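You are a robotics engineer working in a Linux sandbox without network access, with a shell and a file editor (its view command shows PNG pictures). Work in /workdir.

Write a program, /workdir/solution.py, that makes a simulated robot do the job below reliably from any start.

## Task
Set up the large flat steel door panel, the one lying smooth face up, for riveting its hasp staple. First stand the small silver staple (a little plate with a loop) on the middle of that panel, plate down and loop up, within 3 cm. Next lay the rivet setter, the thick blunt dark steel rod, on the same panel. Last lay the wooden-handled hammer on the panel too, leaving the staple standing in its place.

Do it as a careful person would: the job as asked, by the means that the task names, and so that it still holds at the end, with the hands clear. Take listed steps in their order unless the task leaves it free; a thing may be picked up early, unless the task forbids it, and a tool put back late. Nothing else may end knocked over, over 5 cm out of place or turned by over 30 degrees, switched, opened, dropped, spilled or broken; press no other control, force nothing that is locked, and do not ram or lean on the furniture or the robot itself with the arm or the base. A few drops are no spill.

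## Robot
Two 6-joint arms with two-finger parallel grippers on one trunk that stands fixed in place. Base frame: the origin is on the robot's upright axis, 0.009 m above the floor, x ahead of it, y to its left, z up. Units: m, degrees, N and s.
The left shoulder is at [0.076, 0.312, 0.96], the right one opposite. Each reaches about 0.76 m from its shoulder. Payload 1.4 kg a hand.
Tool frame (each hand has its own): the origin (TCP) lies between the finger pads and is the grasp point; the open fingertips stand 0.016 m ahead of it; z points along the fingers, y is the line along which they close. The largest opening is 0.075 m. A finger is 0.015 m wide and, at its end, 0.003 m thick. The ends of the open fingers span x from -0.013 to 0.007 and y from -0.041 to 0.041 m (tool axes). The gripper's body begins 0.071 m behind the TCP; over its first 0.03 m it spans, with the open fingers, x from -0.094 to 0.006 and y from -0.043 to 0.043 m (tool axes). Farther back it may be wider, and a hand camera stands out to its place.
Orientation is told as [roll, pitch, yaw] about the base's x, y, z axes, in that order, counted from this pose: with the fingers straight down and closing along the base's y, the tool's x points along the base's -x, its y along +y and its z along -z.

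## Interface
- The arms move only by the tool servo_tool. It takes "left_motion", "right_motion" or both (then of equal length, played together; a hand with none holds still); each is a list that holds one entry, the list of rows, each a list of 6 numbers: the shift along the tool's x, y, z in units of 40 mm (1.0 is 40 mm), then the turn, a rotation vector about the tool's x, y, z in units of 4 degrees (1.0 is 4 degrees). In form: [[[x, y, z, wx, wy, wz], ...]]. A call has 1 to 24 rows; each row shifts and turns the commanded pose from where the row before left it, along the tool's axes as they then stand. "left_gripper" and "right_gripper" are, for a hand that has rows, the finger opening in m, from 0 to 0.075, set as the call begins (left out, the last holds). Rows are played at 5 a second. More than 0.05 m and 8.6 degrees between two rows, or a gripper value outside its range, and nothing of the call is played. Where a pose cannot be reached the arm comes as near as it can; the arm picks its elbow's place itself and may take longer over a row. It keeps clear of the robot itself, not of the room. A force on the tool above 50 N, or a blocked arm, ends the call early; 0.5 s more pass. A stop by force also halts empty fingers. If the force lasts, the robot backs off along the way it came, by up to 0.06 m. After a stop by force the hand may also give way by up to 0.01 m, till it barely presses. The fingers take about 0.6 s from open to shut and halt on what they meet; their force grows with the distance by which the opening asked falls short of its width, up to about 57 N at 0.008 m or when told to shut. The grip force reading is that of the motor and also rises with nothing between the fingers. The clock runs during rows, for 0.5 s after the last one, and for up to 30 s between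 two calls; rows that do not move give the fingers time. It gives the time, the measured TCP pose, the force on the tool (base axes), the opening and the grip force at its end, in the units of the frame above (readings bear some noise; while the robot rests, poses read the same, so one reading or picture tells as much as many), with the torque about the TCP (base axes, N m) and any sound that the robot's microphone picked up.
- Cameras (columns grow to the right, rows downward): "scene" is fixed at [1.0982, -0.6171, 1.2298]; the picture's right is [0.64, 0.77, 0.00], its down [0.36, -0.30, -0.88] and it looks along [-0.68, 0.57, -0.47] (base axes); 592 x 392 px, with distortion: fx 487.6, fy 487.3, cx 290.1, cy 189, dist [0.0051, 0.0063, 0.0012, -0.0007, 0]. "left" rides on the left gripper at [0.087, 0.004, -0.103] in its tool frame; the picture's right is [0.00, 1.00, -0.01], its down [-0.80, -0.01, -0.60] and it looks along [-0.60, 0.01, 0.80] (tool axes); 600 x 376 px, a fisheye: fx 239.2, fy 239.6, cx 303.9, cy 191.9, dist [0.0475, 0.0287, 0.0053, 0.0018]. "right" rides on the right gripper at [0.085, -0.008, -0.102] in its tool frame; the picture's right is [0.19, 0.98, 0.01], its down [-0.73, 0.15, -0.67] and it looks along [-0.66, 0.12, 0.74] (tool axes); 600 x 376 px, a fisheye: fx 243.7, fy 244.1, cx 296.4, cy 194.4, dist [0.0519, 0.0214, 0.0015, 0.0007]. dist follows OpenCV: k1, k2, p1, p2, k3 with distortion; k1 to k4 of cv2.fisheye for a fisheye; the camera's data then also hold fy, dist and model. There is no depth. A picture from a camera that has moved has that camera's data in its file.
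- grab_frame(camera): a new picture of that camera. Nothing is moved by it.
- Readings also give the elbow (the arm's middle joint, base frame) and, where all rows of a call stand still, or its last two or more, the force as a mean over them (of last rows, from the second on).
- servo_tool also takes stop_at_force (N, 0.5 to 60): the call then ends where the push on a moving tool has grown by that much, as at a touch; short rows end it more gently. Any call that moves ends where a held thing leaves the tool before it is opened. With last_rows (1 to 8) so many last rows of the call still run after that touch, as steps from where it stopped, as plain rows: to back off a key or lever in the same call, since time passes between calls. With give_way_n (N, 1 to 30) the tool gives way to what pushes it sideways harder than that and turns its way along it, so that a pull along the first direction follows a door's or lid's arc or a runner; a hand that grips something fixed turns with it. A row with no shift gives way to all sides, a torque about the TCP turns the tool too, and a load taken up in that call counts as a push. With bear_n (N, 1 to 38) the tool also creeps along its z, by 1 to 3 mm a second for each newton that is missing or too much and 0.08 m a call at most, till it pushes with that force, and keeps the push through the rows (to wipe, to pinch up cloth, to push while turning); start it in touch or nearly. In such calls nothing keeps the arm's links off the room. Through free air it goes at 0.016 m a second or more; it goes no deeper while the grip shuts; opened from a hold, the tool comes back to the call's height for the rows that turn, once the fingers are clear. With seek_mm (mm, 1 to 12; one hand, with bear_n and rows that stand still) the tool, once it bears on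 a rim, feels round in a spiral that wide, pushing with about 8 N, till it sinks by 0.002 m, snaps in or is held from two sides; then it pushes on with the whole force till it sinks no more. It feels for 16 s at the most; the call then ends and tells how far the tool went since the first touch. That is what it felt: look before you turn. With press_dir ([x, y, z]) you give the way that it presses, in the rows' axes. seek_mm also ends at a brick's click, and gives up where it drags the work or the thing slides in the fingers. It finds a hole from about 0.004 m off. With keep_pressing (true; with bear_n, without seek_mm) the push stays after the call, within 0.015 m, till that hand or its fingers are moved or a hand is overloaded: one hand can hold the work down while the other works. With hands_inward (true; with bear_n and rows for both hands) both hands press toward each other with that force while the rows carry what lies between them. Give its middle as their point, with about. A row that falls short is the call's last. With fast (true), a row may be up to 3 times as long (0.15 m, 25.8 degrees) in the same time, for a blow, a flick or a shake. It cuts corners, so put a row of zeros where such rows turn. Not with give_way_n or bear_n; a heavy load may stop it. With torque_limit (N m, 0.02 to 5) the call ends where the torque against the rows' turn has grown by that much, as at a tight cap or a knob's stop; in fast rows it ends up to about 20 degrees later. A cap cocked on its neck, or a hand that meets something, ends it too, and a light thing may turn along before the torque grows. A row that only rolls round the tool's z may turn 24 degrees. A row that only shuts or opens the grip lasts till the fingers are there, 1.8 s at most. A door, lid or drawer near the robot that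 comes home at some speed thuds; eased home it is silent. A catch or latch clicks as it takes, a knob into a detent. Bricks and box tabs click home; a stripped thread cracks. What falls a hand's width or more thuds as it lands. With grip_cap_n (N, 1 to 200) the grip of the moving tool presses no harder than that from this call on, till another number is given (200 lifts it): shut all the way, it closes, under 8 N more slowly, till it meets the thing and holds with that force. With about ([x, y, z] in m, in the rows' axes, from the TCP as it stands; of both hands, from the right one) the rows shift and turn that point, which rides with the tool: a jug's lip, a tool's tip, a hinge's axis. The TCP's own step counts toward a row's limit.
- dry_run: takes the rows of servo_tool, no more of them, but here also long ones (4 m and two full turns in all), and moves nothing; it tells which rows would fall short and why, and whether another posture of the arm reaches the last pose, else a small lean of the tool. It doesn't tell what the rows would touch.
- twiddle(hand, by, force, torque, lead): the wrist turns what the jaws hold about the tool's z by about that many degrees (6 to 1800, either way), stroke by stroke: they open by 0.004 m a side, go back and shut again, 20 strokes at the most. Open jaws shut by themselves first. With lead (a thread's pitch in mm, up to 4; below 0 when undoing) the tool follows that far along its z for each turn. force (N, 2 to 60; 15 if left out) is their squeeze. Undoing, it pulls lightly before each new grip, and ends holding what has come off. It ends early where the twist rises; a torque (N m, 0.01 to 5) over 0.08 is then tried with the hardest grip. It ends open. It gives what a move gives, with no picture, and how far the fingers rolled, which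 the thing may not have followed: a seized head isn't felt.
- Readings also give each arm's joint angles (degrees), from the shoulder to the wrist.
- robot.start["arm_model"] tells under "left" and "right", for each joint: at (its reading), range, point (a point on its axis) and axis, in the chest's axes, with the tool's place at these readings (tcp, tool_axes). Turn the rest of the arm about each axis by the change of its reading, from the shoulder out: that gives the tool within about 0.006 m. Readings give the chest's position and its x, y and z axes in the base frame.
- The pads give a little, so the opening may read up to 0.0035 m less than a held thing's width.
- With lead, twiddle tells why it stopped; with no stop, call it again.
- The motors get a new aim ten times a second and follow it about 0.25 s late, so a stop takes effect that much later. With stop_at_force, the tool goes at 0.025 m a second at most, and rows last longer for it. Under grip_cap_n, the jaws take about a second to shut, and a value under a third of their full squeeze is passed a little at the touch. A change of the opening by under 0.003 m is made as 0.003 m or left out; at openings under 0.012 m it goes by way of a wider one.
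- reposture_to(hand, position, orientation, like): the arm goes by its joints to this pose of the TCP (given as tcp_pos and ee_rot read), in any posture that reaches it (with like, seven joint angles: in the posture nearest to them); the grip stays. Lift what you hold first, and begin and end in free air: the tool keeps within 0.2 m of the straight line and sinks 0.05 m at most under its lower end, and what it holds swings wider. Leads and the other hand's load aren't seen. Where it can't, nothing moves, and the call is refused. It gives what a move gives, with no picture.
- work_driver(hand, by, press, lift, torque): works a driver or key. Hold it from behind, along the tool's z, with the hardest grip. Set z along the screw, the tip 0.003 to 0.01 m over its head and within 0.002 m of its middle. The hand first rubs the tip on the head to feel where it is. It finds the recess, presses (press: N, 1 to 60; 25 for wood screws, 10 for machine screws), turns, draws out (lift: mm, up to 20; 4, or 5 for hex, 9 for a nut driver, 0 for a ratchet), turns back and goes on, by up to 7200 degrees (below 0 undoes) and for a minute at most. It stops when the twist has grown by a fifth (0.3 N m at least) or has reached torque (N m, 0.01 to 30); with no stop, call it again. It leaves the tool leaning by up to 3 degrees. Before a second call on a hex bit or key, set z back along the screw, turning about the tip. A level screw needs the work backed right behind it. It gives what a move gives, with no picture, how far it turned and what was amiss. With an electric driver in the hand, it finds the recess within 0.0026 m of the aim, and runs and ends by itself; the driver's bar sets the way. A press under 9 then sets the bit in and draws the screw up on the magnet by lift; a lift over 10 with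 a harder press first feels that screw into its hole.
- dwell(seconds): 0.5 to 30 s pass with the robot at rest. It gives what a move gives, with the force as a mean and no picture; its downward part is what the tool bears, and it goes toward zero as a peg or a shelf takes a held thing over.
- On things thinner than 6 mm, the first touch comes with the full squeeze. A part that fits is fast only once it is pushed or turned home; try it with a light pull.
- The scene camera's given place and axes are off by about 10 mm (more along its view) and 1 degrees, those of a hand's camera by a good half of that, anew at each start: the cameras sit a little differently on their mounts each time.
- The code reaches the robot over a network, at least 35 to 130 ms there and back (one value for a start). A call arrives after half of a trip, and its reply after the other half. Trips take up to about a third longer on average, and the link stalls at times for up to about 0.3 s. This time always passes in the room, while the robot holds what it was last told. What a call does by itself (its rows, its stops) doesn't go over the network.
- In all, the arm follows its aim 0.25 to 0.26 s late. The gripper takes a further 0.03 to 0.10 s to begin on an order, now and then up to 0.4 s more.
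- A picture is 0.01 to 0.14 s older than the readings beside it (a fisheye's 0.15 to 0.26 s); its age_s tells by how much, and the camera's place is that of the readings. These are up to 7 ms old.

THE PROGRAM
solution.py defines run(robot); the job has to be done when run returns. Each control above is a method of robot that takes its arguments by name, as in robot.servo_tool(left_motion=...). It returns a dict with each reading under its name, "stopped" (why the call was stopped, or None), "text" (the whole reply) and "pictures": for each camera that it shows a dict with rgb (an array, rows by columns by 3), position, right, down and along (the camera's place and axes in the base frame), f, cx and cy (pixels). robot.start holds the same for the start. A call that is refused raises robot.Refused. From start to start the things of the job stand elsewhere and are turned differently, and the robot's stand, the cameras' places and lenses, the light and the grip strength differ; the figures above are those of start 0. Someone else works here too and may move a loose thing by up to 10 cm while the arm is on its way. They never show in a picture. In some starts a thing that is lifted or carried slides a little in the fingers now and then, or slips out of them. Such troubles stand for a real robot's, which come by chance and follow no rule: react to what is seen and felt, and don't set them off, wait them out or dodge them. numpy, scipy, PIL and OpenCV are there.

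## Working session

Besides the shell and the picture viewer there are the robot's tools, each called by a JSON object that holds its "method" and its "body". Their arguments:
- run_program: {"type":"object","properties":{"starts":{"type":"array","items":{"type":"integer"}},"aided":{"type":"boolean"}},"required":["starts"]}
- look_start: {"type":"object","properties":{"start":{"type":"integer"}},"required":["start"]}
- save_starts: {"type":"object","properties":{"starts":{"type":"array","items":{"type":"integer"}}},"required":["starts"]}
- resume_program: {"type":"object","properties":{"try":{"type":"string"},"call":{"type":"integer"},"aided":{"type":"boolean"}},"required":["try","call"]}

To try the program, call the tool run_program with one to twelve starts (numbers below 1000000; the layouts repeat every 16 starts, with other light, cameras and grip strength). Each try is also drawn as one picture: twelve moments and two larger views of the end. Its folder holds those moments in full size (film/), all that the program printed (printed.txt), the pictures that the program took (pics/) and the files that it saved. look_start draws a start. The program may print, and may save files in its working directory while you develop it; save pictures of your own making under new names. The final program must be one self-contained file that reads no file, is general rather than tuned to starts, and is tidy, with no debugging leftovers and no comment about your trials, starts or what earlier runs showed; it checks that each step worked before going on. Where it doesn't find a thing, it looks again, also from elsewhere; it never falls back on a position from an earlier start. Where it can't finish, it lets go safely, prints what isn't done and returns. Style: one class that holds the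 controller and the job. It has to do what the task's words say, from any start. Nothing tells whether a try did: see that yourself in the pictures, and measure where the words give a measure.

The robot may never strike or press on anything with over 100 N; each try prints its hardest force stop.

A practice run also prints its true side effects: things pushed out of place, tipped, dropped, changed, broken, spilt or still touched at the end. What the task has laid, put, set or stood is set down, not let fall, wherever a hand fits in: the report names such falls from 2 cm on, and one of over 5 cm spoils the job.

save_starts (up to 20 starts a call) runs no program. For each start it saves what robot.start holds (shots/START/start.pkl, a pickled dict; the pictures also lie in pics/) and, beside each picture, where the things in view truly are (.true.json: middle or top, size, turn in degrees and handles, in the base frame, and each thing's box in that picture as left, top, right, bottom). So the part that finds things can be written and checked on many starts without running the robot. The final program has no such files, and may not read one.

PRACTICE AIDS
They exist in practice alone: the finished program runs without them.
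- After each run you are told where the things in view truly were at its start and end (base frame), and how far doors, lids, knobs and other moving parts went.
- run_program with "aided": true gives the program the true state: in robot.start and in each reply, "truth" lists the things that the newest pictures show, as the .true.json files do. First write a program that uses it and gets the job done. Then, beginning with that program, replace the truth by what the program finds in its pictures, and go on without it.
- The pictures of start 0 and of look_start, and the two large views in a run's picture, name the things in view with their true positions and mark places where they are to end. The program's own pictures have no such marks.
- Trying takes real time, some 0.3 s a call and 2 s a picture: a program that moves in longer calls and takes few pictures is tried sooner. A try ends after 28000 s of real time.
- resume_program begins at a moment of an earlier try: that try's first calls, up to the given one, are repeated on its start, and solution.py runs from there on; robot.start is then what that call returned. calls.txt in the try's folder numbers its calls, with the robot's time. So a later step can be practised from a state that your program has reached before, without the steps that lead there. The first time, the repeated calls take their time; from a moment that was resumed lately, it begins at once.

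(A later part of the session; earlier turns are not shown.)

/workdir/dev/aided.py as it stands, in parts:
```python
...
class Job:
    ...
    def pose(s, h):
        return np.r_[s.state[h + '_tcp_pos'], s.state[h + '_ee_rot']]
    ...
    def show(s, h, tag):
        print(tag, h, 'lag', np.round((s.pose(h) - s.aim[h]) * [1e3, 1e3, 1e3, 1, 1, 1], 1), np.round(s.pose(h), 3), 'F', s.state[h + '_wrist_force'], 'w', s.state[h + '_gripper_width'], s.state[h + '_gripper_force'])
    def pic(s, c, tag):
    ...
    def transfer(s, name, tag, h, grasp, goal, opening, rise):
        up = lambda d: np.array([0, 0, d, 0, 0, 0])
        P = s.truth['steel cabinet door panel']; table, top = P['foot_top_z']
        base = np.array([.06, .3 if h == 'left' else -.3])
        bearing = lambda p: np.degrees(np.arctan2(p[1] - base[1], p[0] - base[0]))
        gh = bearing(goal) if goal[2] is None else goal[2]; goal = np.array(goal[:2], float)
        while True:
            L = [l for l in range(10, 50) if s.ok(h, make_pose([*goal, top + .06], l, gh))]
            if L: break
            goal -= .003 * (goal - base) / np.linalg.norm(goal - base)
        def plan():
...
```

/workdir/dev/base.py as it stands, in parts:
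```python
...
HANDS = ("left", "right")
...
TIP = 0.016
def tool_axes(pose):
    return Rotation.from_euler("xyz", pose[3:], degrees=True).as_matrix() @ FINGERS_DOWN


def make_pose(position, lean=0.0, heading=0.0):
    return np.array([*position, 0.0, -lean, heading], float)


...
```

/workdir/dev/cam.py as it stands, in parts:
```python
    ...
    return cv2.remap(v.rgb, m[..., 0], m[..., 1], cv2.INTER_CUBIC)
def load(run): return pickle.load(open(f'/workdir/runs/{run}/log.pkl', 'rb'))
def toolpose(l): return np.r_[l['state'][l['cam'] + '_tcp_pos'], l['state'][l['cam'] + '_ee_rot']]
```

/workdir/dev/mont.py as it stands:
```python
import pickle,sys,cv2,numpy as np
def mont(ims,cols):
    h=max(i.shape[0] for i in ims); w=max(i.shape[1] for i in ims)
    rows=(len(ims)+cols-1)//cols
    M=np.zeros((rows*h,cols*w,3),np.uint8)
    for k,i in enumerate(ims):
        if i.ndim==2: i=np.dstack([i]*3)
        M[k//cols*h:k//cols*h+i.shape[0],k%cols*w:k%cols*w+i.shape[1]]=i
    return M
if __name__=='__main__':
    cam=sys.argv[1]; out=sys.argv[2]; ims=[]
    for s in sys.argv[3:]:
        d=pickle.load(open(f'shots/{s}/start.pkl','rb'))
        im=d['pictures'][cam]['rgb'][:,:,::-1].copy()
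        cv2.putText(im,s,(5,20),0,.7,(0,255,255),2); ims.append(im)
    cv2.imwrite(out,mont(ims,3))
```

View /workdir/dev/a.png

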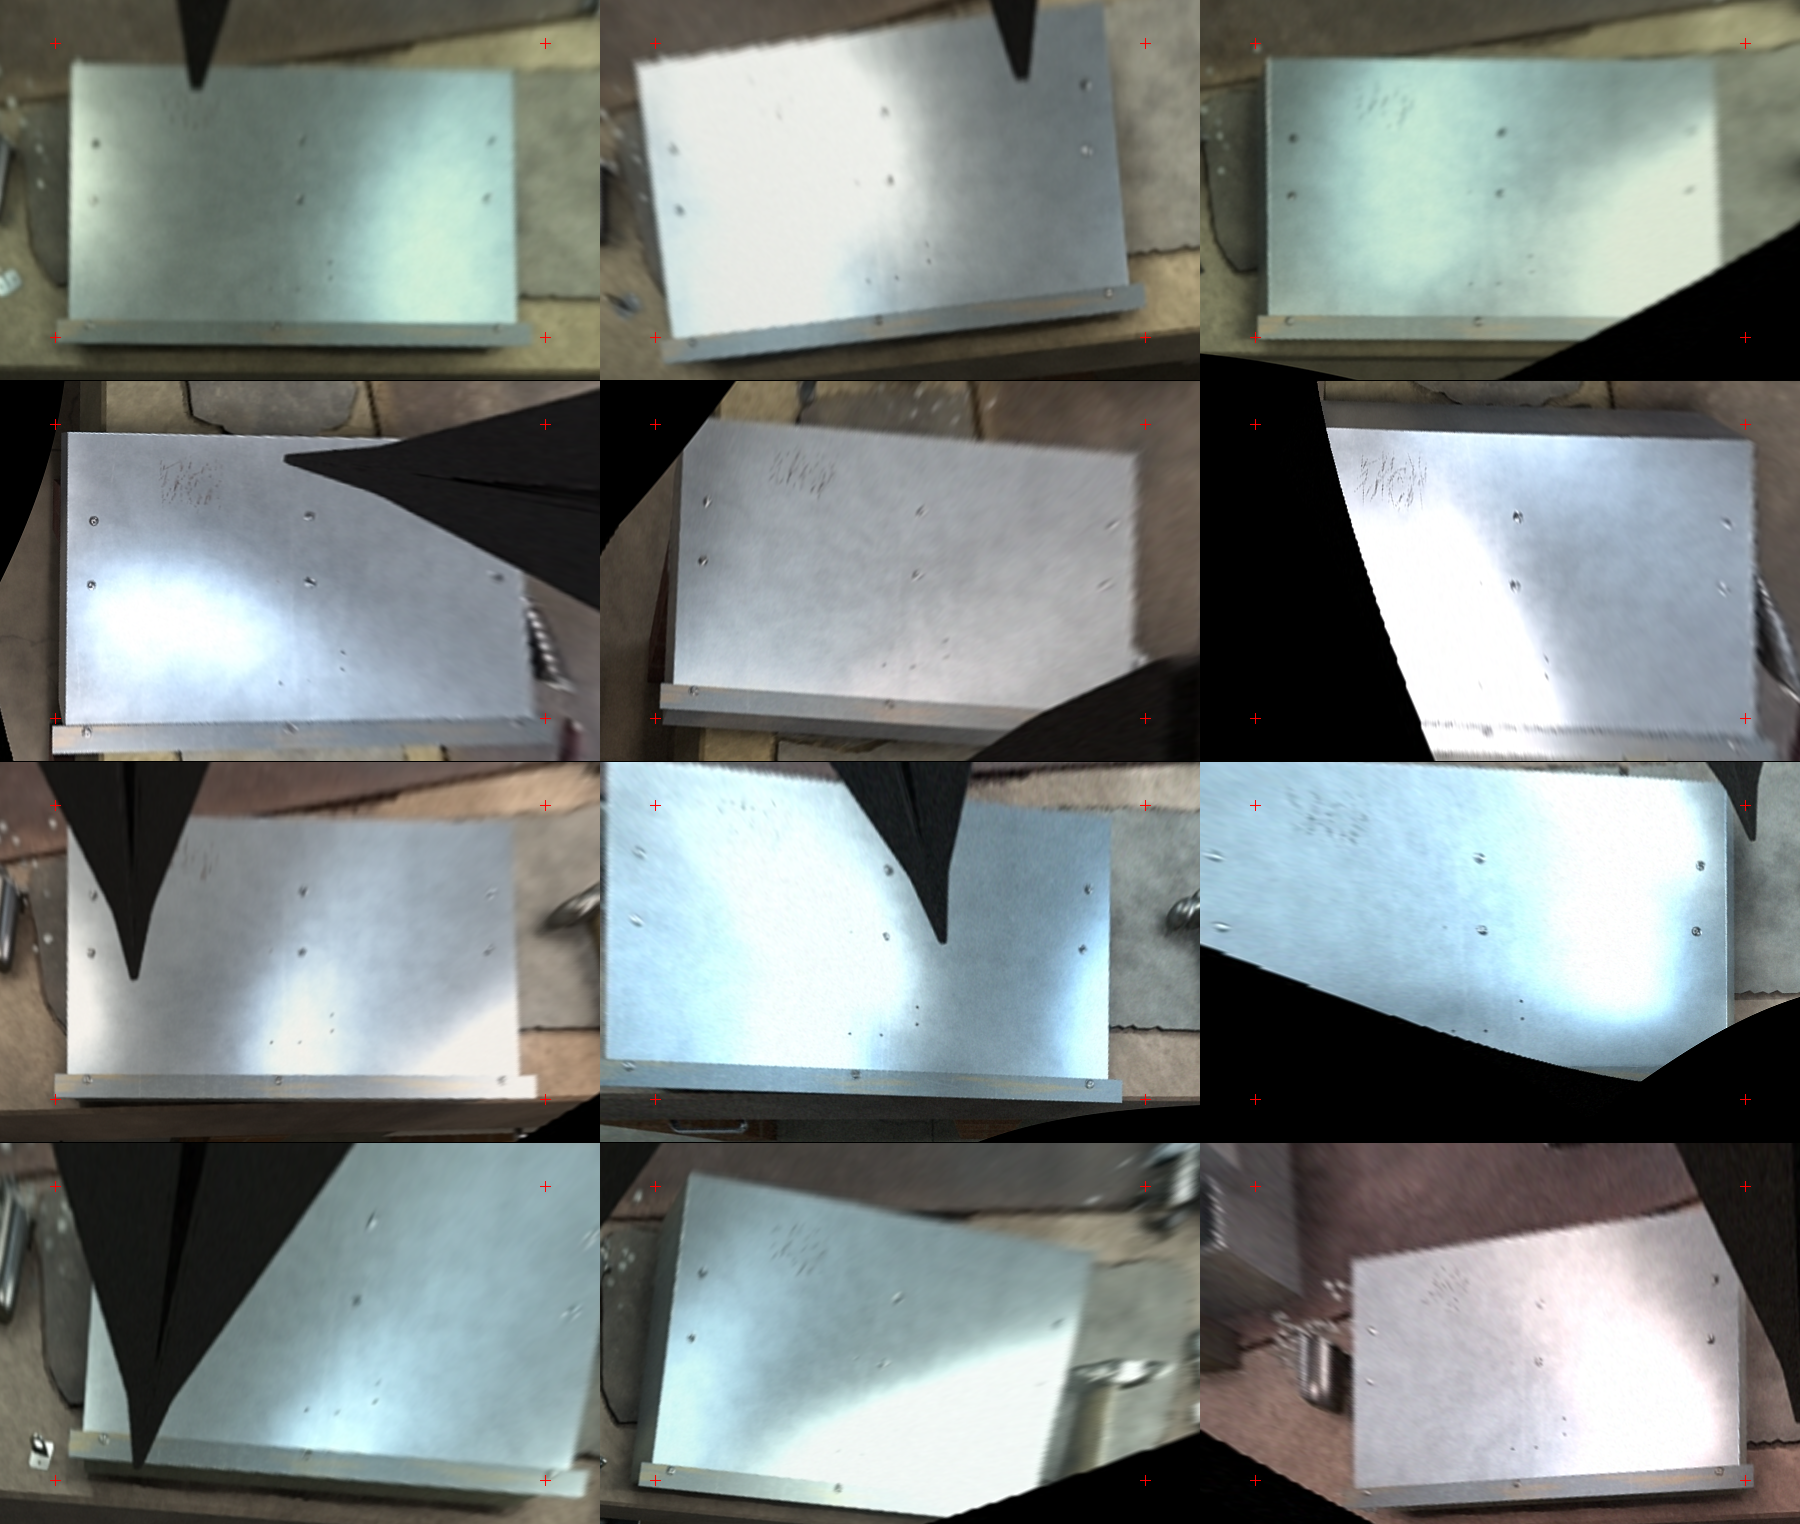

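```bash
cd /workdir
cat > dev/vis.py <<'E'
from types import SimpleNamespace
from scipy import ndimage
from base import *


def unit(degrees):
    return np.array([np.cos(np.radians(degrees)), np.sin(np.radians(degrees)), 0.0])


def yaw_axes(degrees):
    return np.array([unit(degrees), unit(degrees + 90), [0.0, 0.0, 1.0]]).T


def turn_axes(vector):
    return cv2.Rodrigues(np.asarray(vector, float))[0]


def to_pixels(view, points):
    """Fisheye projection of points of the base frame."""
    q = (points - view.place) @ view.axes
    radius = np.hypot(q[..., 0], q[..., 1]) + 1e-9
    angle = np.arctan2(radius, q[..., 2])
    gain = angle * np.polyval([*view.dist[::-1], 1.0], angle ** 2) / radius
    return q[..., :2] * gain[..., None] * view.focal + view.centre


def sample(image, pixels):
    flat = np.clip(pixels, -9, 9999).astype(np.float32).reshape(-1, pixels.shape[-2], 2)
    return cv2.remap(image, flat, None, cv2.INTER_LINEAR).reshape(pixels.shape[:-1] + image.shape[2:])


def make_view(picture, pose, opening):
    rgb = np.asarray(picture["rgb"], np.float32)
    axes = Rotation.from_matrix(np.array([picture[k] for k in ("right", "down", "along")]).T).as_matrix()
    view = SimpleNamespace(rgb=rgb, place=np.array(picture["position"], float), axes=axes, pose=pose, tcp=pose[:3],
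                           focal=np.array([picture["f"], picture["fy"]]), dist=np.array(picture["dist"]),
                           centre=np.array([picture["cx"], picture["cy"]]))
    red, green, blue = cv2.split(np.log(cv2.GaussianBlur(rgb, (0, 0), 0.8) + 12))
    view.tone = cv2.merge([(red + green + blue) / 3, blue - (red + green) / 2, red - green])
    lit = (cv2.GaussianBlur(rgb.max(axis=2), (0, 0), 2) > 12).astype(np.uint8)
    free = np.zeros(lit.shape, np.uint8)
    cv2.fillConvexPoly(free, cv2.convexHull(cv2.findNonZero(lit)), 1)
    hulls = [[(x, side * (opening / 2 + y), z) for z, back, thick in pair for x in (back, 0.005) for y in (0, thick)]
             for side in (-1, 1) for pair in (((TIP, -0.006, 0.003), (-0.025, -0.04, 0.013)), ((-0.025, -0.04, 0.013), (-0.062, -0.094, 0.028)))]
    hulls.append([(x, y, z) for x in (-0.09, 0.005) for y in np.linspace(-1, 1, 5) * (opening / 2 + 0.03) for z in (-0.06, -0.12)])
    for hull in hulls:
        pixels = to_pixels(view, np.array(hull) @ tool_axes(pose).T + pose[:3])
        cv2.fillConvexPoly(free, cv2.convexHull(pixels.round().astype(np.int32)), 0)
    view.free = cv2.erode(free, np.ones((15, 15), np.uint8)).astype(np.float32)
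    return view


def shifted(view, error):
    turn = turn_axes(error[3:])
    return SimpleNamespace(**{**vars(view), "axes": turn @ view.axes, "tcp": view.tcp + error[:3],
                              "place": view.tcp + error[:3] + turn @ (view.place - view.tcp)})


def best_step(response, slopes, mean, cov, rng, tries, weight=0.5):
    """Parameter step that lays the most outline points on strong edges."""
    reach = response.shape[1] // 2
    offsets = np.arange(-reach, reach + 1.0)
    rows = np.arange(len(response))
    info = np.linalg.inv(cov)
    steps = rng.multivariate_normal(mean, cov, tries)
    steps[0] = 0
    outer = (slopes[:, :, None] * slopes[:, None, :]).reshape(len(slopes), -1)

    def lookup(table):
        at = np.clip(steps @ slopes.T + reach, 0, 2 * reach - 1e-6)
        low = at.astype(int)
        return table[rows, low] * (low + 1 - at) + table[rows, low + 1] * (at - low)

    response = response * (np.abs(offsets) < reach - 1)
    for blur in (5.0, 3.0, 1.8, 1.0) if tries > 1 else (1.5, 1.0):
        kernel = np.exp(-0.5 * ((offsets[:, None] - offsets) / blur) ** 2)
        mass = response @ kernel
        target = (response * offsets) @ kernel / (mass + 1e-9)
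        for _ in range(4):
            pull = weight * lookup(mass / (mass + 0.3)) / blur ** 2
            normal = (pull @ outer).reshape(-1, *cov.shape) + info
            steps = np.linalg.solve(normal, ((pull * lookup(target)) @ slopes + info @ mean)[..., None])[..., 0]
    support = lookup(np.minimum(mass, 1))
    gain = weight * np.log1p(support / 0.3).sum(axis=1) - 0.5 * (((steps - mean) @ info) * (steps - mean)).sum(axis=1)
    best = np.argmax(gain)
    return steps[best], np.linalg.inv(normal[best]), support[best], gain[best]


def ridges(strength, scale):
    """Thin edge strengths along each profile to their peaks, placed to a fraction of a pixel."""
    before, after = np.roll(strength, 1, axis=1), np.roll(strength, -1, axis=1)
    peak = (strength > before) & (strength >= after) & (strength > 0)
    height = peak * strength ** 2 / (strength ** 2 + scale ** 2)
    shift = np.clip(0.5 * (after - before) / np.maximum(2 * strength - before - after, 1e-6), -0.5, 0.5)
    return (height * (1 - np.abs(shift)) + np.roll(height * np.maximum(shift, 0), 1, axis=1)
            + np.roll(height * np.maximum(-shift, 0), -1, axis=1))


def fit_outline(outline, edges, view, mean, cov, start=None, tries=60):
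    """outline(params) -> pixels, outward normals"""
    rng = np.random.default_rng(0)
    params = np.array(mean if start is None else start, float)
    nudges = np.diag(np.sqrt(np.diag(cov)) * 1e-3)
    for count in (tries, 1, 1):
        pixels, normals = outline(params)
        slopes = np.array([((outline(params + n)[0] - pixels) * normals).sum(axis=1) / n.sum() for n in nudges]).T
        reach = 45 if count > 1 else 8
        line = pixels[:, None] + np.arange(-reach - 1, reach + 2)[:, None] * normals[:, None]
        tone, free = sample(view.tone, line), sample(view.free, line) > 0.99
        response = edges(tone[:, :-2] - tone[:, 2:]) * (free[:, :-2] & free[:, 2:])
        step, spread, support, gain = best_step(response, slopes, mean - params, cov, rng, count)
        params = params + step
    seen = free[:, reach + 1]
    return SimpleNamespace(params=params, cov=spread, gain=gain, support=support, seen=seen,
                           match=support[seen].sum() / max(seen.sum(), 1))


DIMS = np.array([-0.234, 0.230, -0.122, 0.147, -0.0015])
def panel_points(dims=DIMS):
    u0, u1, v0, v1, z = dims
    segs = [((u1, v1, z), (u0, v1, z), 36), ((u0, v1, z), (u0, v0, z), 28), ((u1, v0, z), (u1, v1, z), 28),
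            ((-0.2455, -0.147, 0), (0.2455, -0.147, 0), 36),
            ((-0.2455, v0, 0), (-0.2455, -0.147, 0), 4), ((0.2455, -0.147, 0), (0.2455, v0, 0), 4),
            ((u0, v0, 0), (u1, v0, 0), 28)]
    pts, tan = [], []
    for a, b, n in segs:
        a, b = np.array(a), np.array(b)
        pts.append(a + (np.arange(n)[:, None] + 0.5) / n * (b - a))
        tan.append(np.tile((b - a) / np.linalg.norm(b - a), (n, 1)))
    return np.vstack(pts), np.vstack(tan)
PANEL_POINTS = panel_points()
SEAM = np.arange(len(PANEL_POINTS[0])) >= len(PANEL_POINTS[0]) - 28


def panel_outline(view, panel, model=PANEL_POINTS):
    """panel = x, y, z, yaw, scale"""
    axes = yaw_axes(panel[3])
    points = panel[4] * model[0] @ axes.T + panel[:3]
    pixels = to_pixels(view, points)
    along = to_pixels(view, points + 1e-3 * model[1] @ axes.T) - pixels
    return pixels, along[:, ::-1] * [-1, 1] / np.linalg.norm(along, axis=1, keepdims=True)


def panel_edges(step):
    strength = step[..., 0] + 1.5 * step[..., 1]
    strength[SEAM] = np.abs(step[SEAM, :, 0])
    return ridges(strength, 0.06)


def locate_view(view, panel, mean, cov, tries=200):
    return fit_outline(lambda error: panel_outline(shifted(view, error), panel), panel_edges, view, mean, cov, tries=tries)
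E
cat > dev/util.py <<'E'
import pickle,glob,time,sys,os
from mont import mont
from vis import *
np.set_printoptions(precision=3,suppress=True,linewidth=170)
RUNS=sorted(os.path.basename(os.path.dirname(f)) for f in glob.glob('/workdir/runs/00[45]_*/log.pkl'))
def load(run): return [l for l in pickle.load(open(f'/workdir/runs/{run}/log.pkl','rb')) if l['cam']!='scene']
def lview(l):
    h=l['cam']; s=l['state']
    return make_view(l['pic'],np.r_[s[h+'_tcp_pos'],s[h+'_ee_rot']],s[h+'_gripper_width'])
def tpanel(l):
    P=l['truth']['steel cabinet door panel']; return np.array([*P['centre'][:2],P['foot_top_z'][1],P['yaw'],P['size'][0]/.491])
def bgr(v,mask=False):
    im=v.rgb[:,:,::-1].astype(np.uint8).copy()
    if mask: cv2.drawContours(im,cv2.findContours((v.free>.5).astype(np.uint8),cv2.RETR_LIST,1)[0],-1,(255,0,255),1)
    return im
def dots(im,px,col=(0,0,255),r=1):
    for p in px:
        if np.all(np.abs(p)<5000): cv2.circle(im,tuple(np.round(p).astype(int).tolist()),r,col,-1)
def label(im,t): cv2.putText(im,t,(4,14),0,.5,(0,255,255),1); return im
E
cat > dev/t1.py <<'E'
from util import *
cov=np.diag(np.r_[[.012]*3,np.radians([3.5]*3)]**2)
out={}; t=time.time()
for run in RUNS:
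    m=[]
    for i,l in enumerate(load(run)):
        v=lview(l); f=locate_view(v,tpanel(l),np.zeros(6),cov,400); out[run,i]=f; m.append(f.match)
    print(run,' '.join('%2.0f'%(100*x) for x in m))
print(time.time()-t)
pickle.dump(out,open('/workdir/dev/fits.pkl','wb'))
ims=[]
for key in sorted(out,key=lambda k:out[k].match)[:12:2]:
    l=load(key[0])[key[1]]; v=lview(l); im=bgr(v,True); dots(im,panel_outline(shifted(v,out[key].params),tpanel(l))[0]); ims.append(label(im,f"{key} {l['tag']} {out[key].match:.2f}"))
cv2.imwrite('/workdir/dev/a.png',mont(ims,3))
E
cd dev; python3 t1.py
```

```text
004_start0 89 87 87 90 90 89 92 93 92 87 92 82 86 91 88 89 93 90 73 83 91 88 90 81 91 84 87 84 84
004_start6 86 90 80 86 81 87 91 80 69 76 79 80 83 89 81 81 70 91 85 87 82 74 85 82 83 81 88 81 86
005_start17 90 87 87 88 87 91 91 88 90 91 88 81 88 82 88 92 94 90 88 93 88 85 84 82 69 47 74 79 78 87 89
005_start18 90 88 85 92 85 90 79 76 76 40 77 80 86 92 92 89 90 92 85 89 94 91 87 76 90 89 77 85 85
005_start19 89 89 85 91 92 89 92 86 90 89 87 85 85 88 92 93 92 91 88 89 93 93 86 90 88 92 90 86 87
005_start20 90 87 87 88 89 87 95 95 93 89 94 83 80 91 91 89 89 92 87 86 93 88 89 88 89 86 81 86 83
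005_start21 87 89 80 89 86 86 88 85 84 84 90 85 78 90 88 90 85 93 78 83 81 74 79 82 78 86 88 80 83
005_start23 91 91 88 92 90 90 80 66 38  0 36 85 89 93 94 90 92 93 88 89 87 85 77 73 73 84 85 87 89
005_start24 84 85 80 86 82 91 92 96 73 91 93 91 86 70 81 89 90 83 82 91 76 82 81 89 85 87 86 87 85 79 80
005_start25 91 87 90 87 92 93 94 96 96 95 95 71 85 93 93 92 93 93 88 87 94 88 89 88 89 89 88 86 83
005_start26 86 86 80 89 82 88 86 82 73 71 79 84 86 81 72 65 69 76 75 86 86 88 59 66 75 66 74 80 88
005_start27 89 89 83 89 87 87  0  0  0  0  0 76 83 91 91 87 90 92 88 90 80 76 74 75 82 90 85 81 86
20.31946635246277
```

View /workdir/dev/a.png

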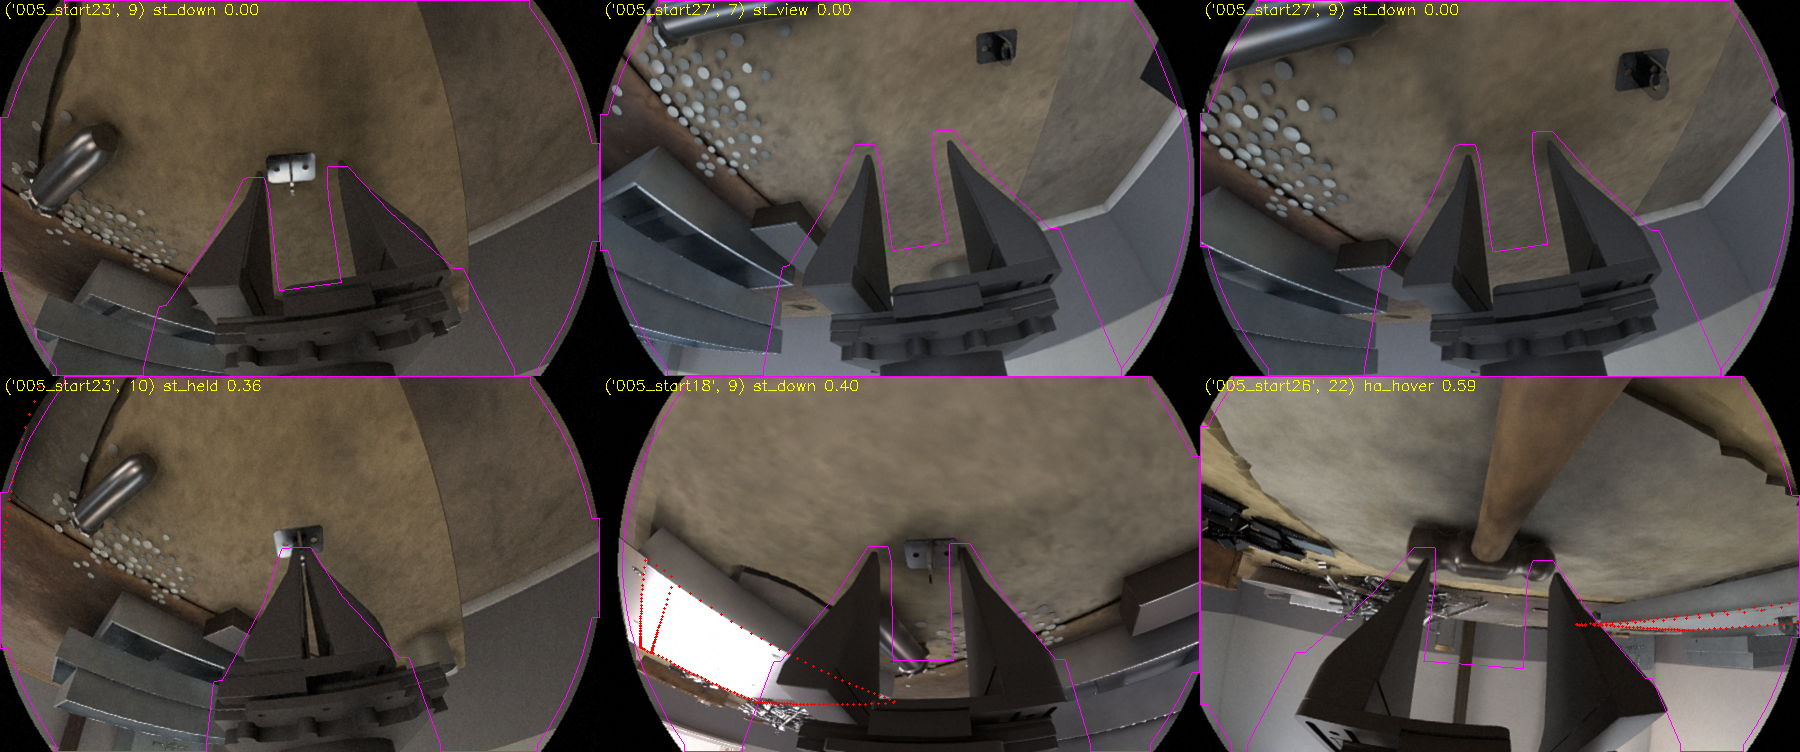

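```bash
cd /workdir/dev; cat > t2.py <<'E'
from util import *
fits=pickle.load(open('fits.pkl','rb'))
cov=np.diag(np.r_[[.012]*3,np.radians([3.5]*3),[.003]*5]**2)
H=np.zeros((5,5)); g=np.zeros(5); A=[]
for run in RUNS:
    for i,l in enumerate(load(run)):
        f0=fits[run,i]
        if f0.match<.85 or f0.seen.mean()<.75: continue
        v=lview(l); P=tpanel(l)
        f=fit_outline(lambda e: panel_outline(shifted(v,e[:6]),P,panel_points(DIMS+e[6:])),panel_edges,v,np.zeros(11),cov,start=np.r_[f0.params,np.zeros(5)],tries=1)
        I=np.linalg.inv(f.cov[6:,6:]); H+=I-np.eye(5)/.003**2; g+=I@f.params[6:]; A.append(f.params[6:])
print(len(A),(DIMS+np.linalg.solve(H,g))*1e3,np.std(A,0)*1e3,np.sqrt(np.diag(np.linalg.inv(H)))*1e3)
for run in ('004_start6',):
  for h in HANDS:
    for i,l in enumerate(load(run)):
        if l['cam']==h: f=fits[run,i]; print(h[0],'%-9s'%l['tag'],np.round(f.params*[1e3,1e3,1e3,57.3,57.3,57.3],1),np.round(np.sqrt(np.diag(f.cov))*[1e3,1e3,1e3,57.3,57.3,57.3],1),np.round(l['state'][h+'_ee_rot'][1:]))
E
python3 t2.py
```

```text
55 [-233.738  230.788 -122.41   148.048   -1.12 ] [0.443 0.434 0.347 0.43  0.407] [0.254 0.23  0.098 0.529 0.305]
l A         [ 7.4  5.2 -2.7 -0.2  4.4  4.5] [3.1 4.1 4.1 0.5 0.2 0.4] [-14.  -0.]
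l C         [  9.8 -10.4  -4.2  -3.1   3.    4.6] [3.5 1.9 4.7 0.2 0.3 0.3] [-2.  0.]
l B         [ 2.8 -5.1 -4.6 -3.4  3.5  4.6] [1.2 1.5 3.  0.2 0.3 0.2] [-13.   0.]
l st_view   [-2.6  5.1 -2.6  1.2  1.3  4.6] [11.6  6.2 10.6  3.1  1.8  0.4] [-16.  84.]
l st_view   [-2.3  6.9  4.7 -0.4 -1.6  3.6] [1.  3.  4.6 3.2 1.3 0.4] [-8. 84.]
l st_hover  [ 4.7 10.2  5.   0.6 -0.2  2.8] [1.4 2.1 3.7 2.8 2.  1.8] [-31.  84.]
l st_down   [ 5.8  7.7  3.6  0.3 -0.4  0.8] [0.7 1.1 2.3 1.7 0.3 0.5] [-31.  84.]
l st_held   [ 5.2  7.2  6.7  0.2 -1.5  2.2] [1.8 5.  7.5 3.5 2.9 1.9] [-31.  83.]
l st_over   [  5.1  10.5 -11.1  -0.6   6.    2.5] [0.6 5.9 0.5 0.1 0.2 0.2] [-46. -30.]
l st_after  [ 3.   4.5 -8.4 -0.2  5.7  3.4] [0.6 2.1 1.3 0.2 0.3 0.2] [-32. -30.]
l se_view   [-4.5 -4.2 -8.9 -3.5  4.1  3.3] [10.4  1.8  3.8  0.4  1.1  0.6] [-28.   5.]
l se_view   [-3.4 -2.5 -6.3 -3.1  4.7  3.1] [11.2  2.6  3.2  0.3  1.   0.8] [-23.   5.]
l se_hover  [-2.3 -1.5 -8.9 -4.   4.6  2.1] [11.5  7.1  3.3  0.5  1.4  2.5] [-35.   5.]
l se_down   [-0.4  1.7 -6.2 -3.4  4.4  2.2] [11.6  7.5  2.5  0.4  1.   2.7] [-37.   5.]
l se_held   [-0.   0.3  1.7 -3.7  2.2  2.9] [11.2  2.7  2.7  0.4  0.9  1. ] [-30.   5.]
l se_over   [ 2.4  7.9 -9.9 -1.8  4.5  3.1] [3.9 4.6 2.6 0.2 0.6 0.9] [-36.   3.]
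l se_after  [ 3.9  6.8 -8.7 -1.8  4.2  3.1] [1.9 2.3 2.5 0.3 0.4 0.4] [-32.   5.]
l E         [ 6.3  4.5 -2.5 -0.8  4.4  4.3] [2.2 2.9 3.2 0.3 0.2 0.3] [-21.   0.]
r A         [ 3.3 -1.1 -1.8  2.2  2.9 -0.6] [1.9 4.9 1.7 0.4 0.3 0.4] [-14.   0.]
r C         [ 6.4  2.2  3.7  3.7  0.  -1.2] [ 5.4 10.9  5.6  0.5  0.4  0.6] [-2. -0.]
r B         [ 6.5 -0.2  1.2  3.8  0.5 -0.6] [2.1 0.7 3.9 0.3 0.3 0.2] [-12.  -0.]
r ha_view   [ 6.   0.9 -1.4  3.7  0.7  1. ] [1.1 1.3 2.7 0.2 0.3 0.2] [-31.  11.]
r ha_view   [ 4.4 -5.2  2.2  3.5  0.9  0.2] [0.9 2.5 2.5 0.2 0.3 0.3] [-27.  11.]
r ha_hover  [-1.  -0.6 -0.7  3.3  1.2  1.2] [11.2  7.7  1.8  0.2  0.4  1.3] [-46.  11.]
r ha_down   [-0.9  2.1 -0.4  3.3  1.3  0.2] [11.9 11.7  0.6  0.1  0.2  3.1] [-46.  11.]
r ha_held   [-0.5 -0.8 -4.4  3.8  1.6  1.4] [11.2  5.8  1.9  0.2  0.4  1. ] [-39.   8.]
r ha_over   [-0.4 -2.5 -4.9  2.2  3.   0.9] [5.7 5.6 3.2 0.4 0.9 1.4] [-45.   8.]
r ha_after  [ 4.4 -4.6 -4.1  2.6  2.2  1.4] [4.3 2.5 2.4 0.3 0.6 0.5] [-41.   7.]
r E         [ 3.9 -4.3 -2.8  2.4  2.9  0.1] [1.5 4.  1.5 0.3 0.2 0.4] [-22.   1.]
```

```bash
cd /workdir/dev; sed -i 's/^DIMS = .*/DIMS = np.array([-0.2336, 0.2306, -0.1223, 0.1476, -0.0012])/' vis.py; cat > t3.py <<'E'
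from util import *
def fmodel(w,m):
    d=np.linspace(.003,.03,14); P=[];T=[]
    for s in(-1,1):
        P+=[np.c_[m[0]-m[1]*100*d, s*(w/2+m[6]+0*d), TIP-d], np.c_[.004+0*d, s*(w/2+m[2]+m[3]*(d/.03)+m[4]*(d/.03)**2), TIP-d], np.c_[[m[5]]*6, s*(w/2+np.linspace(.001,.002,6)), [TIP]*6]]
        T+=[s*np.tile([m[1]*100,0,1],(14,1)), s*np.c_[0*d,s*(m[3]+2*m[4]*d/.03)/.03,-1+0*d], np.tile([0,1.,0],(6,1))]
    return np.vstack(P),np.vstack(T)
def outl(v,w,p):
    P,T=fmodel(w,p[3:]); R=tool_axes(v.pose); X=(P+p[:3])@R.T+v.pose[:3]
    px=to_pixels(v,X); a=to_pixels(v,X+1e-3*T@R.T)-px
    return px,a[:,::-1]*[1,-1]/np.linalg.norm(a,axis=1,keepdims=True)
M=np.array([-.006,.0085,.003,.005,.002,.002,0])
V=[]
for f in sorted(glob.glob('/workdir/shots/*/start.pkl')):
    d=pickle.load(open(f,'rb'))
    for h in HANDS:
        v=make_view(d['pictures'][h],np.r_[d[h+'_tcp_pos'],d[h+'_ee_rot']],.075); v.free[:]=1; V.append(v)
ed=lambda s: ridges(-s[...,0],.08)
for it in range(3):
    F=[fit_outline(lambda p:outl(v,.0749,p),ed,v,np.r_[0,0,0,M],np.diag(np.r_[[.004]*3,.002,.001,.001,.001,.001,.001,1e-5]**2)) for v in V]
    M=np.median([f.params[3:] for f in F],0); print(M*1e3,np.mean([f.params[:3] for f in F],0)*1e3)
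F=[fit_outline(lambda p:outl(v,.0749,np.r_[p,M]),ed,v,np.zeros(3),np.eye(3)*.004**2) for v in V]
E=np.array([f.params for f in F])*1e3; print(E.mean(0),E.std(0),np.abs(E).max(0),np.sort([f.match for f in F])[::6], np.sqrt(np.linalg.eigvalsh(F[0].cov))*1e3)
ims=[]
for i in np.argsort([f.match for f in F])[[0,1,2,10,40,60]]:
    v=V[i]; px=outl(v,.0749,np.r_[F[i].params,M])[0]; o=(px.mean(0)-[100,50]).astype(int)
    im=cv2.resize((255*(bgr(v)/255)**.6).astype('uint8')[o[1]:o[1]+90,o[0]:o[0]+200],None,fx=3,fy=3,interpolation=2); dots(im,(px-o)*3+1); ims.append(im)
cv2.imwrite('a.png',mont(ims,3))
E
python3 t3.py
```

```text
[-5.494  7.965  2.453  4.346  1.451  2.391  0.   ] [ 1.737 -0.475  0.752]
[-5.461  7.786  2.253  4.185  1.312  2.646  0.   ] [ 2.161 -0.473  1.96 ]
[-5.556  7.712  2.27   4.179  1.299  2.757  0.   ] [ 2.22  -0.475  1.977]
[ 2.053 -0.463  1.871] [5.062 3.188 5.991] [14.075  7.633 20.924] [0.354 0.722 0.774 0.795 0.818 0.835 0.851 0.86  0.865 0.882 0.891 0.907] [0.156 0.214 0.759]
```

View /workdir/dev/a.png

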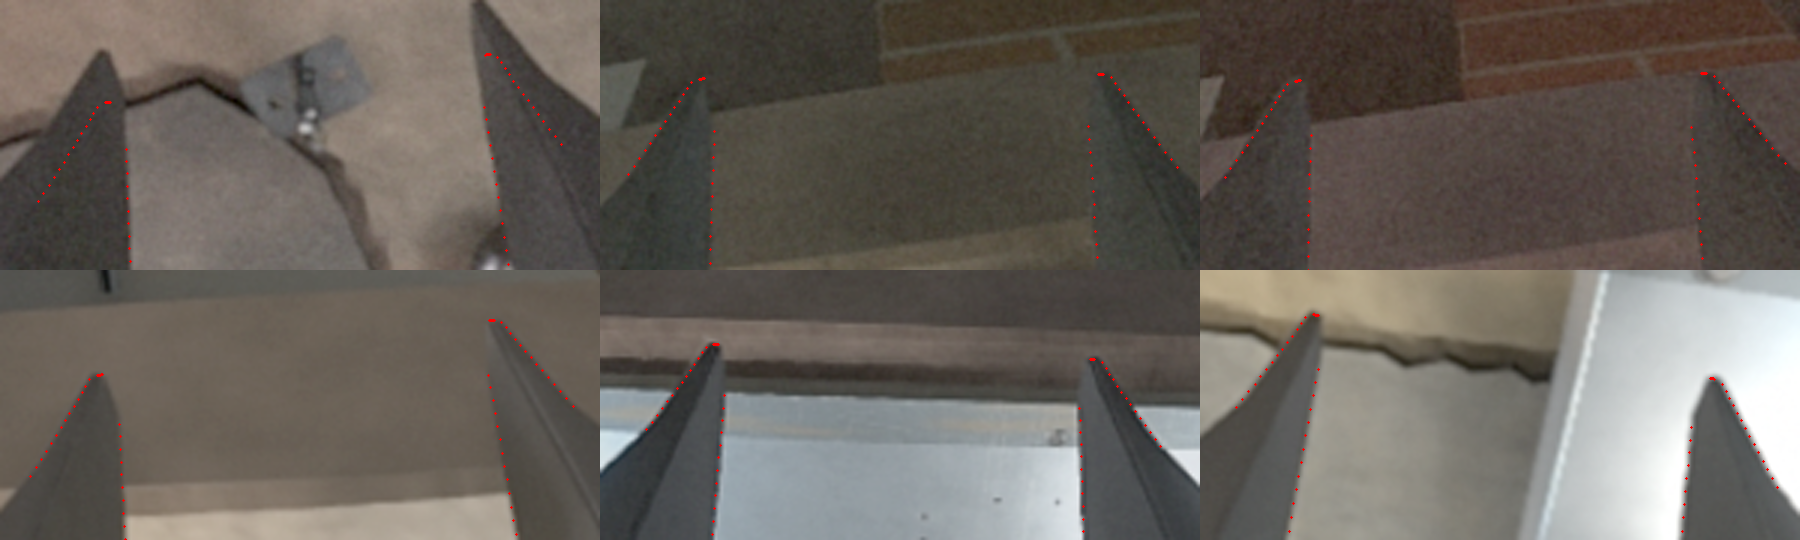

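```bash
cd /workdir/dev; python3 - <<'E'
s=open('vis.py').read()
s=s.replace("def make_view(picture, pose, opening):","def make_view(picture, pose, opening, mount=np.zeros(3)):")
s=s.replace('place=np.array(picture["position"], float), axes','place=picture["position"] - tool_axes(pose) @ mount, axes')
s=s.replace("for x in (back, 0.005)","for x in (back, 0.007)").replace("np.ones((15, 15), np.uint8)","np.ones((9, 9), np.uint8)")
s=s.replace("(TIP, -0.006, 0.003), (-0.025, -0.04, 0.013)), ((-0.025, -0.04, 0.013), (-0.062, -0.094, 0.028)","(TIP, -0.003, 0.003), (-0.02, -0.031, 0.010)), ((-0.02, -0.031, 0.010), (-0.056, -0.094, 0.028)")
s=s.replace("for x in (-0.09, 0.005) for y in np.linspace(-1, 1, 5) * (opening / 2 + 0.03) for z in (-0.06, -0.12)","for x in (-0.09, 0.007) for y in np.linspace(-1, 1, 5) * max(opening / 2 + 0.03, 0.05) for z in (-0.054, -0.12)")
s+='''

def finger_outline(view, opening, mount):
    back = np.linspace(0.003, 0.03, 14)
    points, tangents = [], []
    for side in (-1, 1):
        inner = np.c_[-0.0022 - 0.77 * back, 0 * back - 0.0006, TIP - back][::-1]
        tip = np.c_[np.full(6, 0.006), np.linspace(0.0004, 0.0014, 6), np.full(6, TIP)]
        outer = np.c_[0 * back + 0.007, 0.0017 + 0.14 * back + 1.45 * back ** 2, TIP - back]
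        for edge in (inner, tip, outer):
            points.append((edge + [0, opening / 2, 0]) * [1, side, 1] + mount)
            tangents.append(-side * np.gradient(points[-1], axis=0))
    axes = tool_axes(view.pose)
    return project_edges(view, np.vstack(points) @ axes.T + view.pose[:3], np.vstack(tangents) @ axes.T)


def project_edges(view, points, tangents):
    pixels = to_pixels(view, points)
    along = to_pixels(view, points + 1e-3 * tangents) - pixels
    return pixels, along[:, ::-1] * [-1, 1] / np.linalg.norm(along, axis=1, keepdims=True)


def find_mount(picture, pose, opening):
    view = make_view(picture, pose, opening)
    view.free[:] = 1
    along = tool_axes(pose).T @ view.axes[:, 2]
    return fit_outline(lambda mount: finger_outline(view, opening, mount), lambda step: ridges(-step[..., 0], 0.08), view,
                       np.zeros(3), 0.004 ** 2 * np.eye(3) + 0.007 ** 2 * np.outer(along, along), tries=300)
'''
open('vis.py','w').write(s)
s=open('util.py').read()
s=s.replace('''def load(run): return [l for l in pickle.load(open(f'/workdir/runs/{run}/log.pkl','rb')) if l['cam']!='scene']''','''def lpose(l): h=l['cam']; s=l['state']; return np.r_[s[h+'_tcp_pos'],s[h+'_ee_rot']]
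def load(run):
    L=[l for l in pickle.load(open(f'/workdir/runs/{run}/log.pkl','rb')) if l['cam']!='scene']
    fn=f'/workdir/runs/{run}/mount.pkl'
    if not os.path.exists(fn):
        M={}
        for h in HANDS:
            F=[find_mount(l['pic'],lpose(l),l['state'][h+'_gripper_width']) for l in L if l['cam']==h and l['state'][h+'_gripper_width']>.055]
            M[h]=np.median([f.params for f in F],0); print(run,h,M[h]*1e3,np.std([f.params for f in F if f.match>.7],0)*1e3)
        pickle.dump(M,open(fn,'wb'))
    M=pickle.load(open(fn,'rb'))
    for l in L: l['mount']=M[l['cam']]
    return L''').replace("s[h+'_gripper_width'])\ndef tp","s[h+'_gripper_width'],l['mount'])\ndef tp")
open('util.py','w').write(s)
E
python3 t1.py | grep '\[' | head -8
cat > t4.py <<'E'
from util import *
from scipy.optimize import minimize
from scipy.linalg import block_diag
fits=pickle.load(open('fits.pkl','rb'))
def frames(h,pose):
    R=tool_axes(pose); w=pose[:3]+R@[-.044,0,-.166]-[.06,.3 if h=='left' else -.3,.96]
    A=yaw_axes(np.degrees(np.arctan2(w[1],w[0]))); r=A.T@(pose[:3]-[.06,.3 if h=='left' else -.3,.96]); d=A.T@R[:,2]
    return block_diag(R,R),block_diag(A,A),np.array([(r[0]-.45)/.15,(r[2]+.05)/.12,(d[0]-.3)/.25,d[1]/.25])
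G=[]
for run in RUNS:
    L=load(run)
    for h in HANDS:
        g=[]
        for i,l in enumerate(L):
            f=fits[run,i]
            if l['cam']!=h or f.match<.78 or f.seen.sum()<50 or l['tag'][3:] in('down',) or l['tag'] in('se_held','se_over','ha_held','ha_over') or l['pic']['position'][2]-tpanel(l)[2]<.07: continue
            g.append((*frames(h,lpose(l)),f.params,f.cov))
        G.append(g)
sc=np.array([1e-3]*3+[np.pi/180]*3); P0i=np.diag(1/np.r_[[.012]*3,np.radians([3.5]*3)]**2)
D=[]
for g in G:
    B=np.vstack([np.hstack([T*sc,A*sc]+[A*sc*x for x in ft]) for T,A,ft,_,_ in g])
    Cs=[np.linalg.inv(np.linalg.inv(c)-.98*P0i) for *_,c in g]; y=np.concatenate([C@np.linalg.solve(x[4],x[3]) for C,x in zip(Cs,g)])
    D.append((B,y,block_diag(*Cs)))
def nll(t,ret=False):
    s=np.exp(t); H=np.eye(36)*1/np.minimum(s[:36]*2+.3,5)**2*0+np.eye(36)*.5; gg=np.zeros(36); tot=0; 
    for B,y,C in D:
        n=len(y)//6; K=(B*s[:36]**2)@B.T+C*s[38]**2+np.diag(np.tile((sc*np.repeat(s[36:38],3))**2,n)); Lc=np.linalg.cholesky(K)
        Z=np.linalg.solve(Lc,np.c_[B,y]); H+=Z[:,:36].T@Z[:,:36]; gg+=Z[:,:36].T@Z[:,36]; tot+=.5*Z[:,36]@Z[:,36]+np.log(np.diag(Lc)).sum()
    m=np.linalg.solve(H,gg)
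    return m if ret else tot-.5*gg@m
r=minimize(nll,np.zeros(39),method='L-BFGS-B',options=dict(maxiter=25),bounds=[(-3,3)]*39)
np.set_printoptions(precision=1); print(np.exp(r.x[:36]).reshape(6,6),np.exp(r.x[36:]).round(2).tolist()); print(nll(r.x,True).reshape(6,6))
E
OMP_NUM_THREADS=1 python3 t4.py
```

```text
004_start0 left [-0.702 -3.175  5.226] [0.139 0.195 0.394]
004_start0 right [-1.544  1.172 -1.865] [0.186 0.062 0.263]
004_start6 left [ 7.65   1.221 -2.289] [0.148 0.183 0.165]
004_start6 right [ 3.643  0.09  -1.955] [0.148 0.108 0.133]
005_start17 left [-12.049   0.327   7.825] [0.207 0.158 0.214]
005_start17 right [-7.63   2.928 10.608] [0.119 0.267 0.336]
005_start18 left [ 6.912  0.996 -8.78 ] [0.104 0.174 0.462]
005_start18 right [ 0.358  1.087 -2.77 ] [0.101 0.046 0.053]
[[1.8 1.4 0.3 0.2 0.2 2.6]
 [1.1 0.6 1.6 1.4 2.1 0.9]
 [1.2 1.8 0.4 0.1 0.  0.1]
 [0.2 0.2 0.2 0.1 0.  0.1]
 [0.7 3.5 1.5 0.1 0.  0.4]
 [1.1 9.2 0.7 0.4 0.4 0.2]] [1.41, 0.16, 0.33]
[[-0.3  0.7 -0.7 -0.  -0.4  0.9]
 [-2.7 -0.  -0.7 -0.6  0.9  1.3]
 [-1.  -1.3 -0.4  0.3  0.1 -0.1]
 [ 0.5 -0.8 -0.8  0.1 -0.1 -0. ]
 [-0.7  0.6 -1.2 -0.5  0.3  0. ]
 [ 0.5  0.5  1.1  0.2 -0.4 -0.1]]
```

```bash
cd /workdir/dev
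cat > t5.py <<'E'
from util import *
fits=pickle.load(open('fits.pkl','rb'))
acc={}
for run in RUNS:
    for i,l in enumerate(load(run)):
        f=fits[run,i]
        if f.match<.8 or f.seen.sum()<80 or run.endswith('27'): continue
        P=tpanel(l); k=P[4]; v=None
        for n,tag,dy,hz,hw,hh,res in (('ball-pein hammer','ha',0,.012,.15,.06,.00025),('rivet snap','se',90,.014,.06,.03,.0002),('hasp staple','st',0,.001,.03,.015,.0001)):
            if l['tag'] not in('B','C',tag+'_view'): continue
            t=l['truth'][n]; c=np.array([*t['centre'][:2],P[2]-.03*k+hz*k]); v=v or shifted(lview(l),f.params)
            if np.linalg.norm((v.place-c)[:2])>.65*(v.place-c)[2]: continue
            a,b=np.meshgrid(np.arange(-hw,hw,res),np.arange(hh,-hh,-res)); px=to_pixels(v,c+k*(a[...,None]*unit(t['yaw']+dy)+b[...,None]*unit(t['yaw']+dy+90)))
            w=sample(v.free,px)[...,None]; acc.setdefault(n,[]).append((sample(v.rgb,px)*w,w))
ims=[]
for n,res in (('ball-pein hammer',.00025),('rivet snap',.0002),('hasp staple',.0001)):
    A=acc[n]; im=np.clip(1.3*sum(a for a,w in A)/(sum(w for a,w in A)+1e-3),0,255).astype('uint8')[:,:,::-1].copy(); print(n,len(A)); H,W=im.shape[:2]
    dots(im,[(W/2+x*.01/res,H/2+y*.01/res) for x in range(-15,16) for y in range(-6,7)],(0,255,0)); dots(im,[(W/2,H/2)],r=3); ims.append(im)
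cv2.imwrite('a.png',np.vstack([ims[0],np.hstack(ims[1:])]))
E
python3 t5.py
```

```text
ball-pein hammer 16
rivet snap 5
hasp staple 16
```

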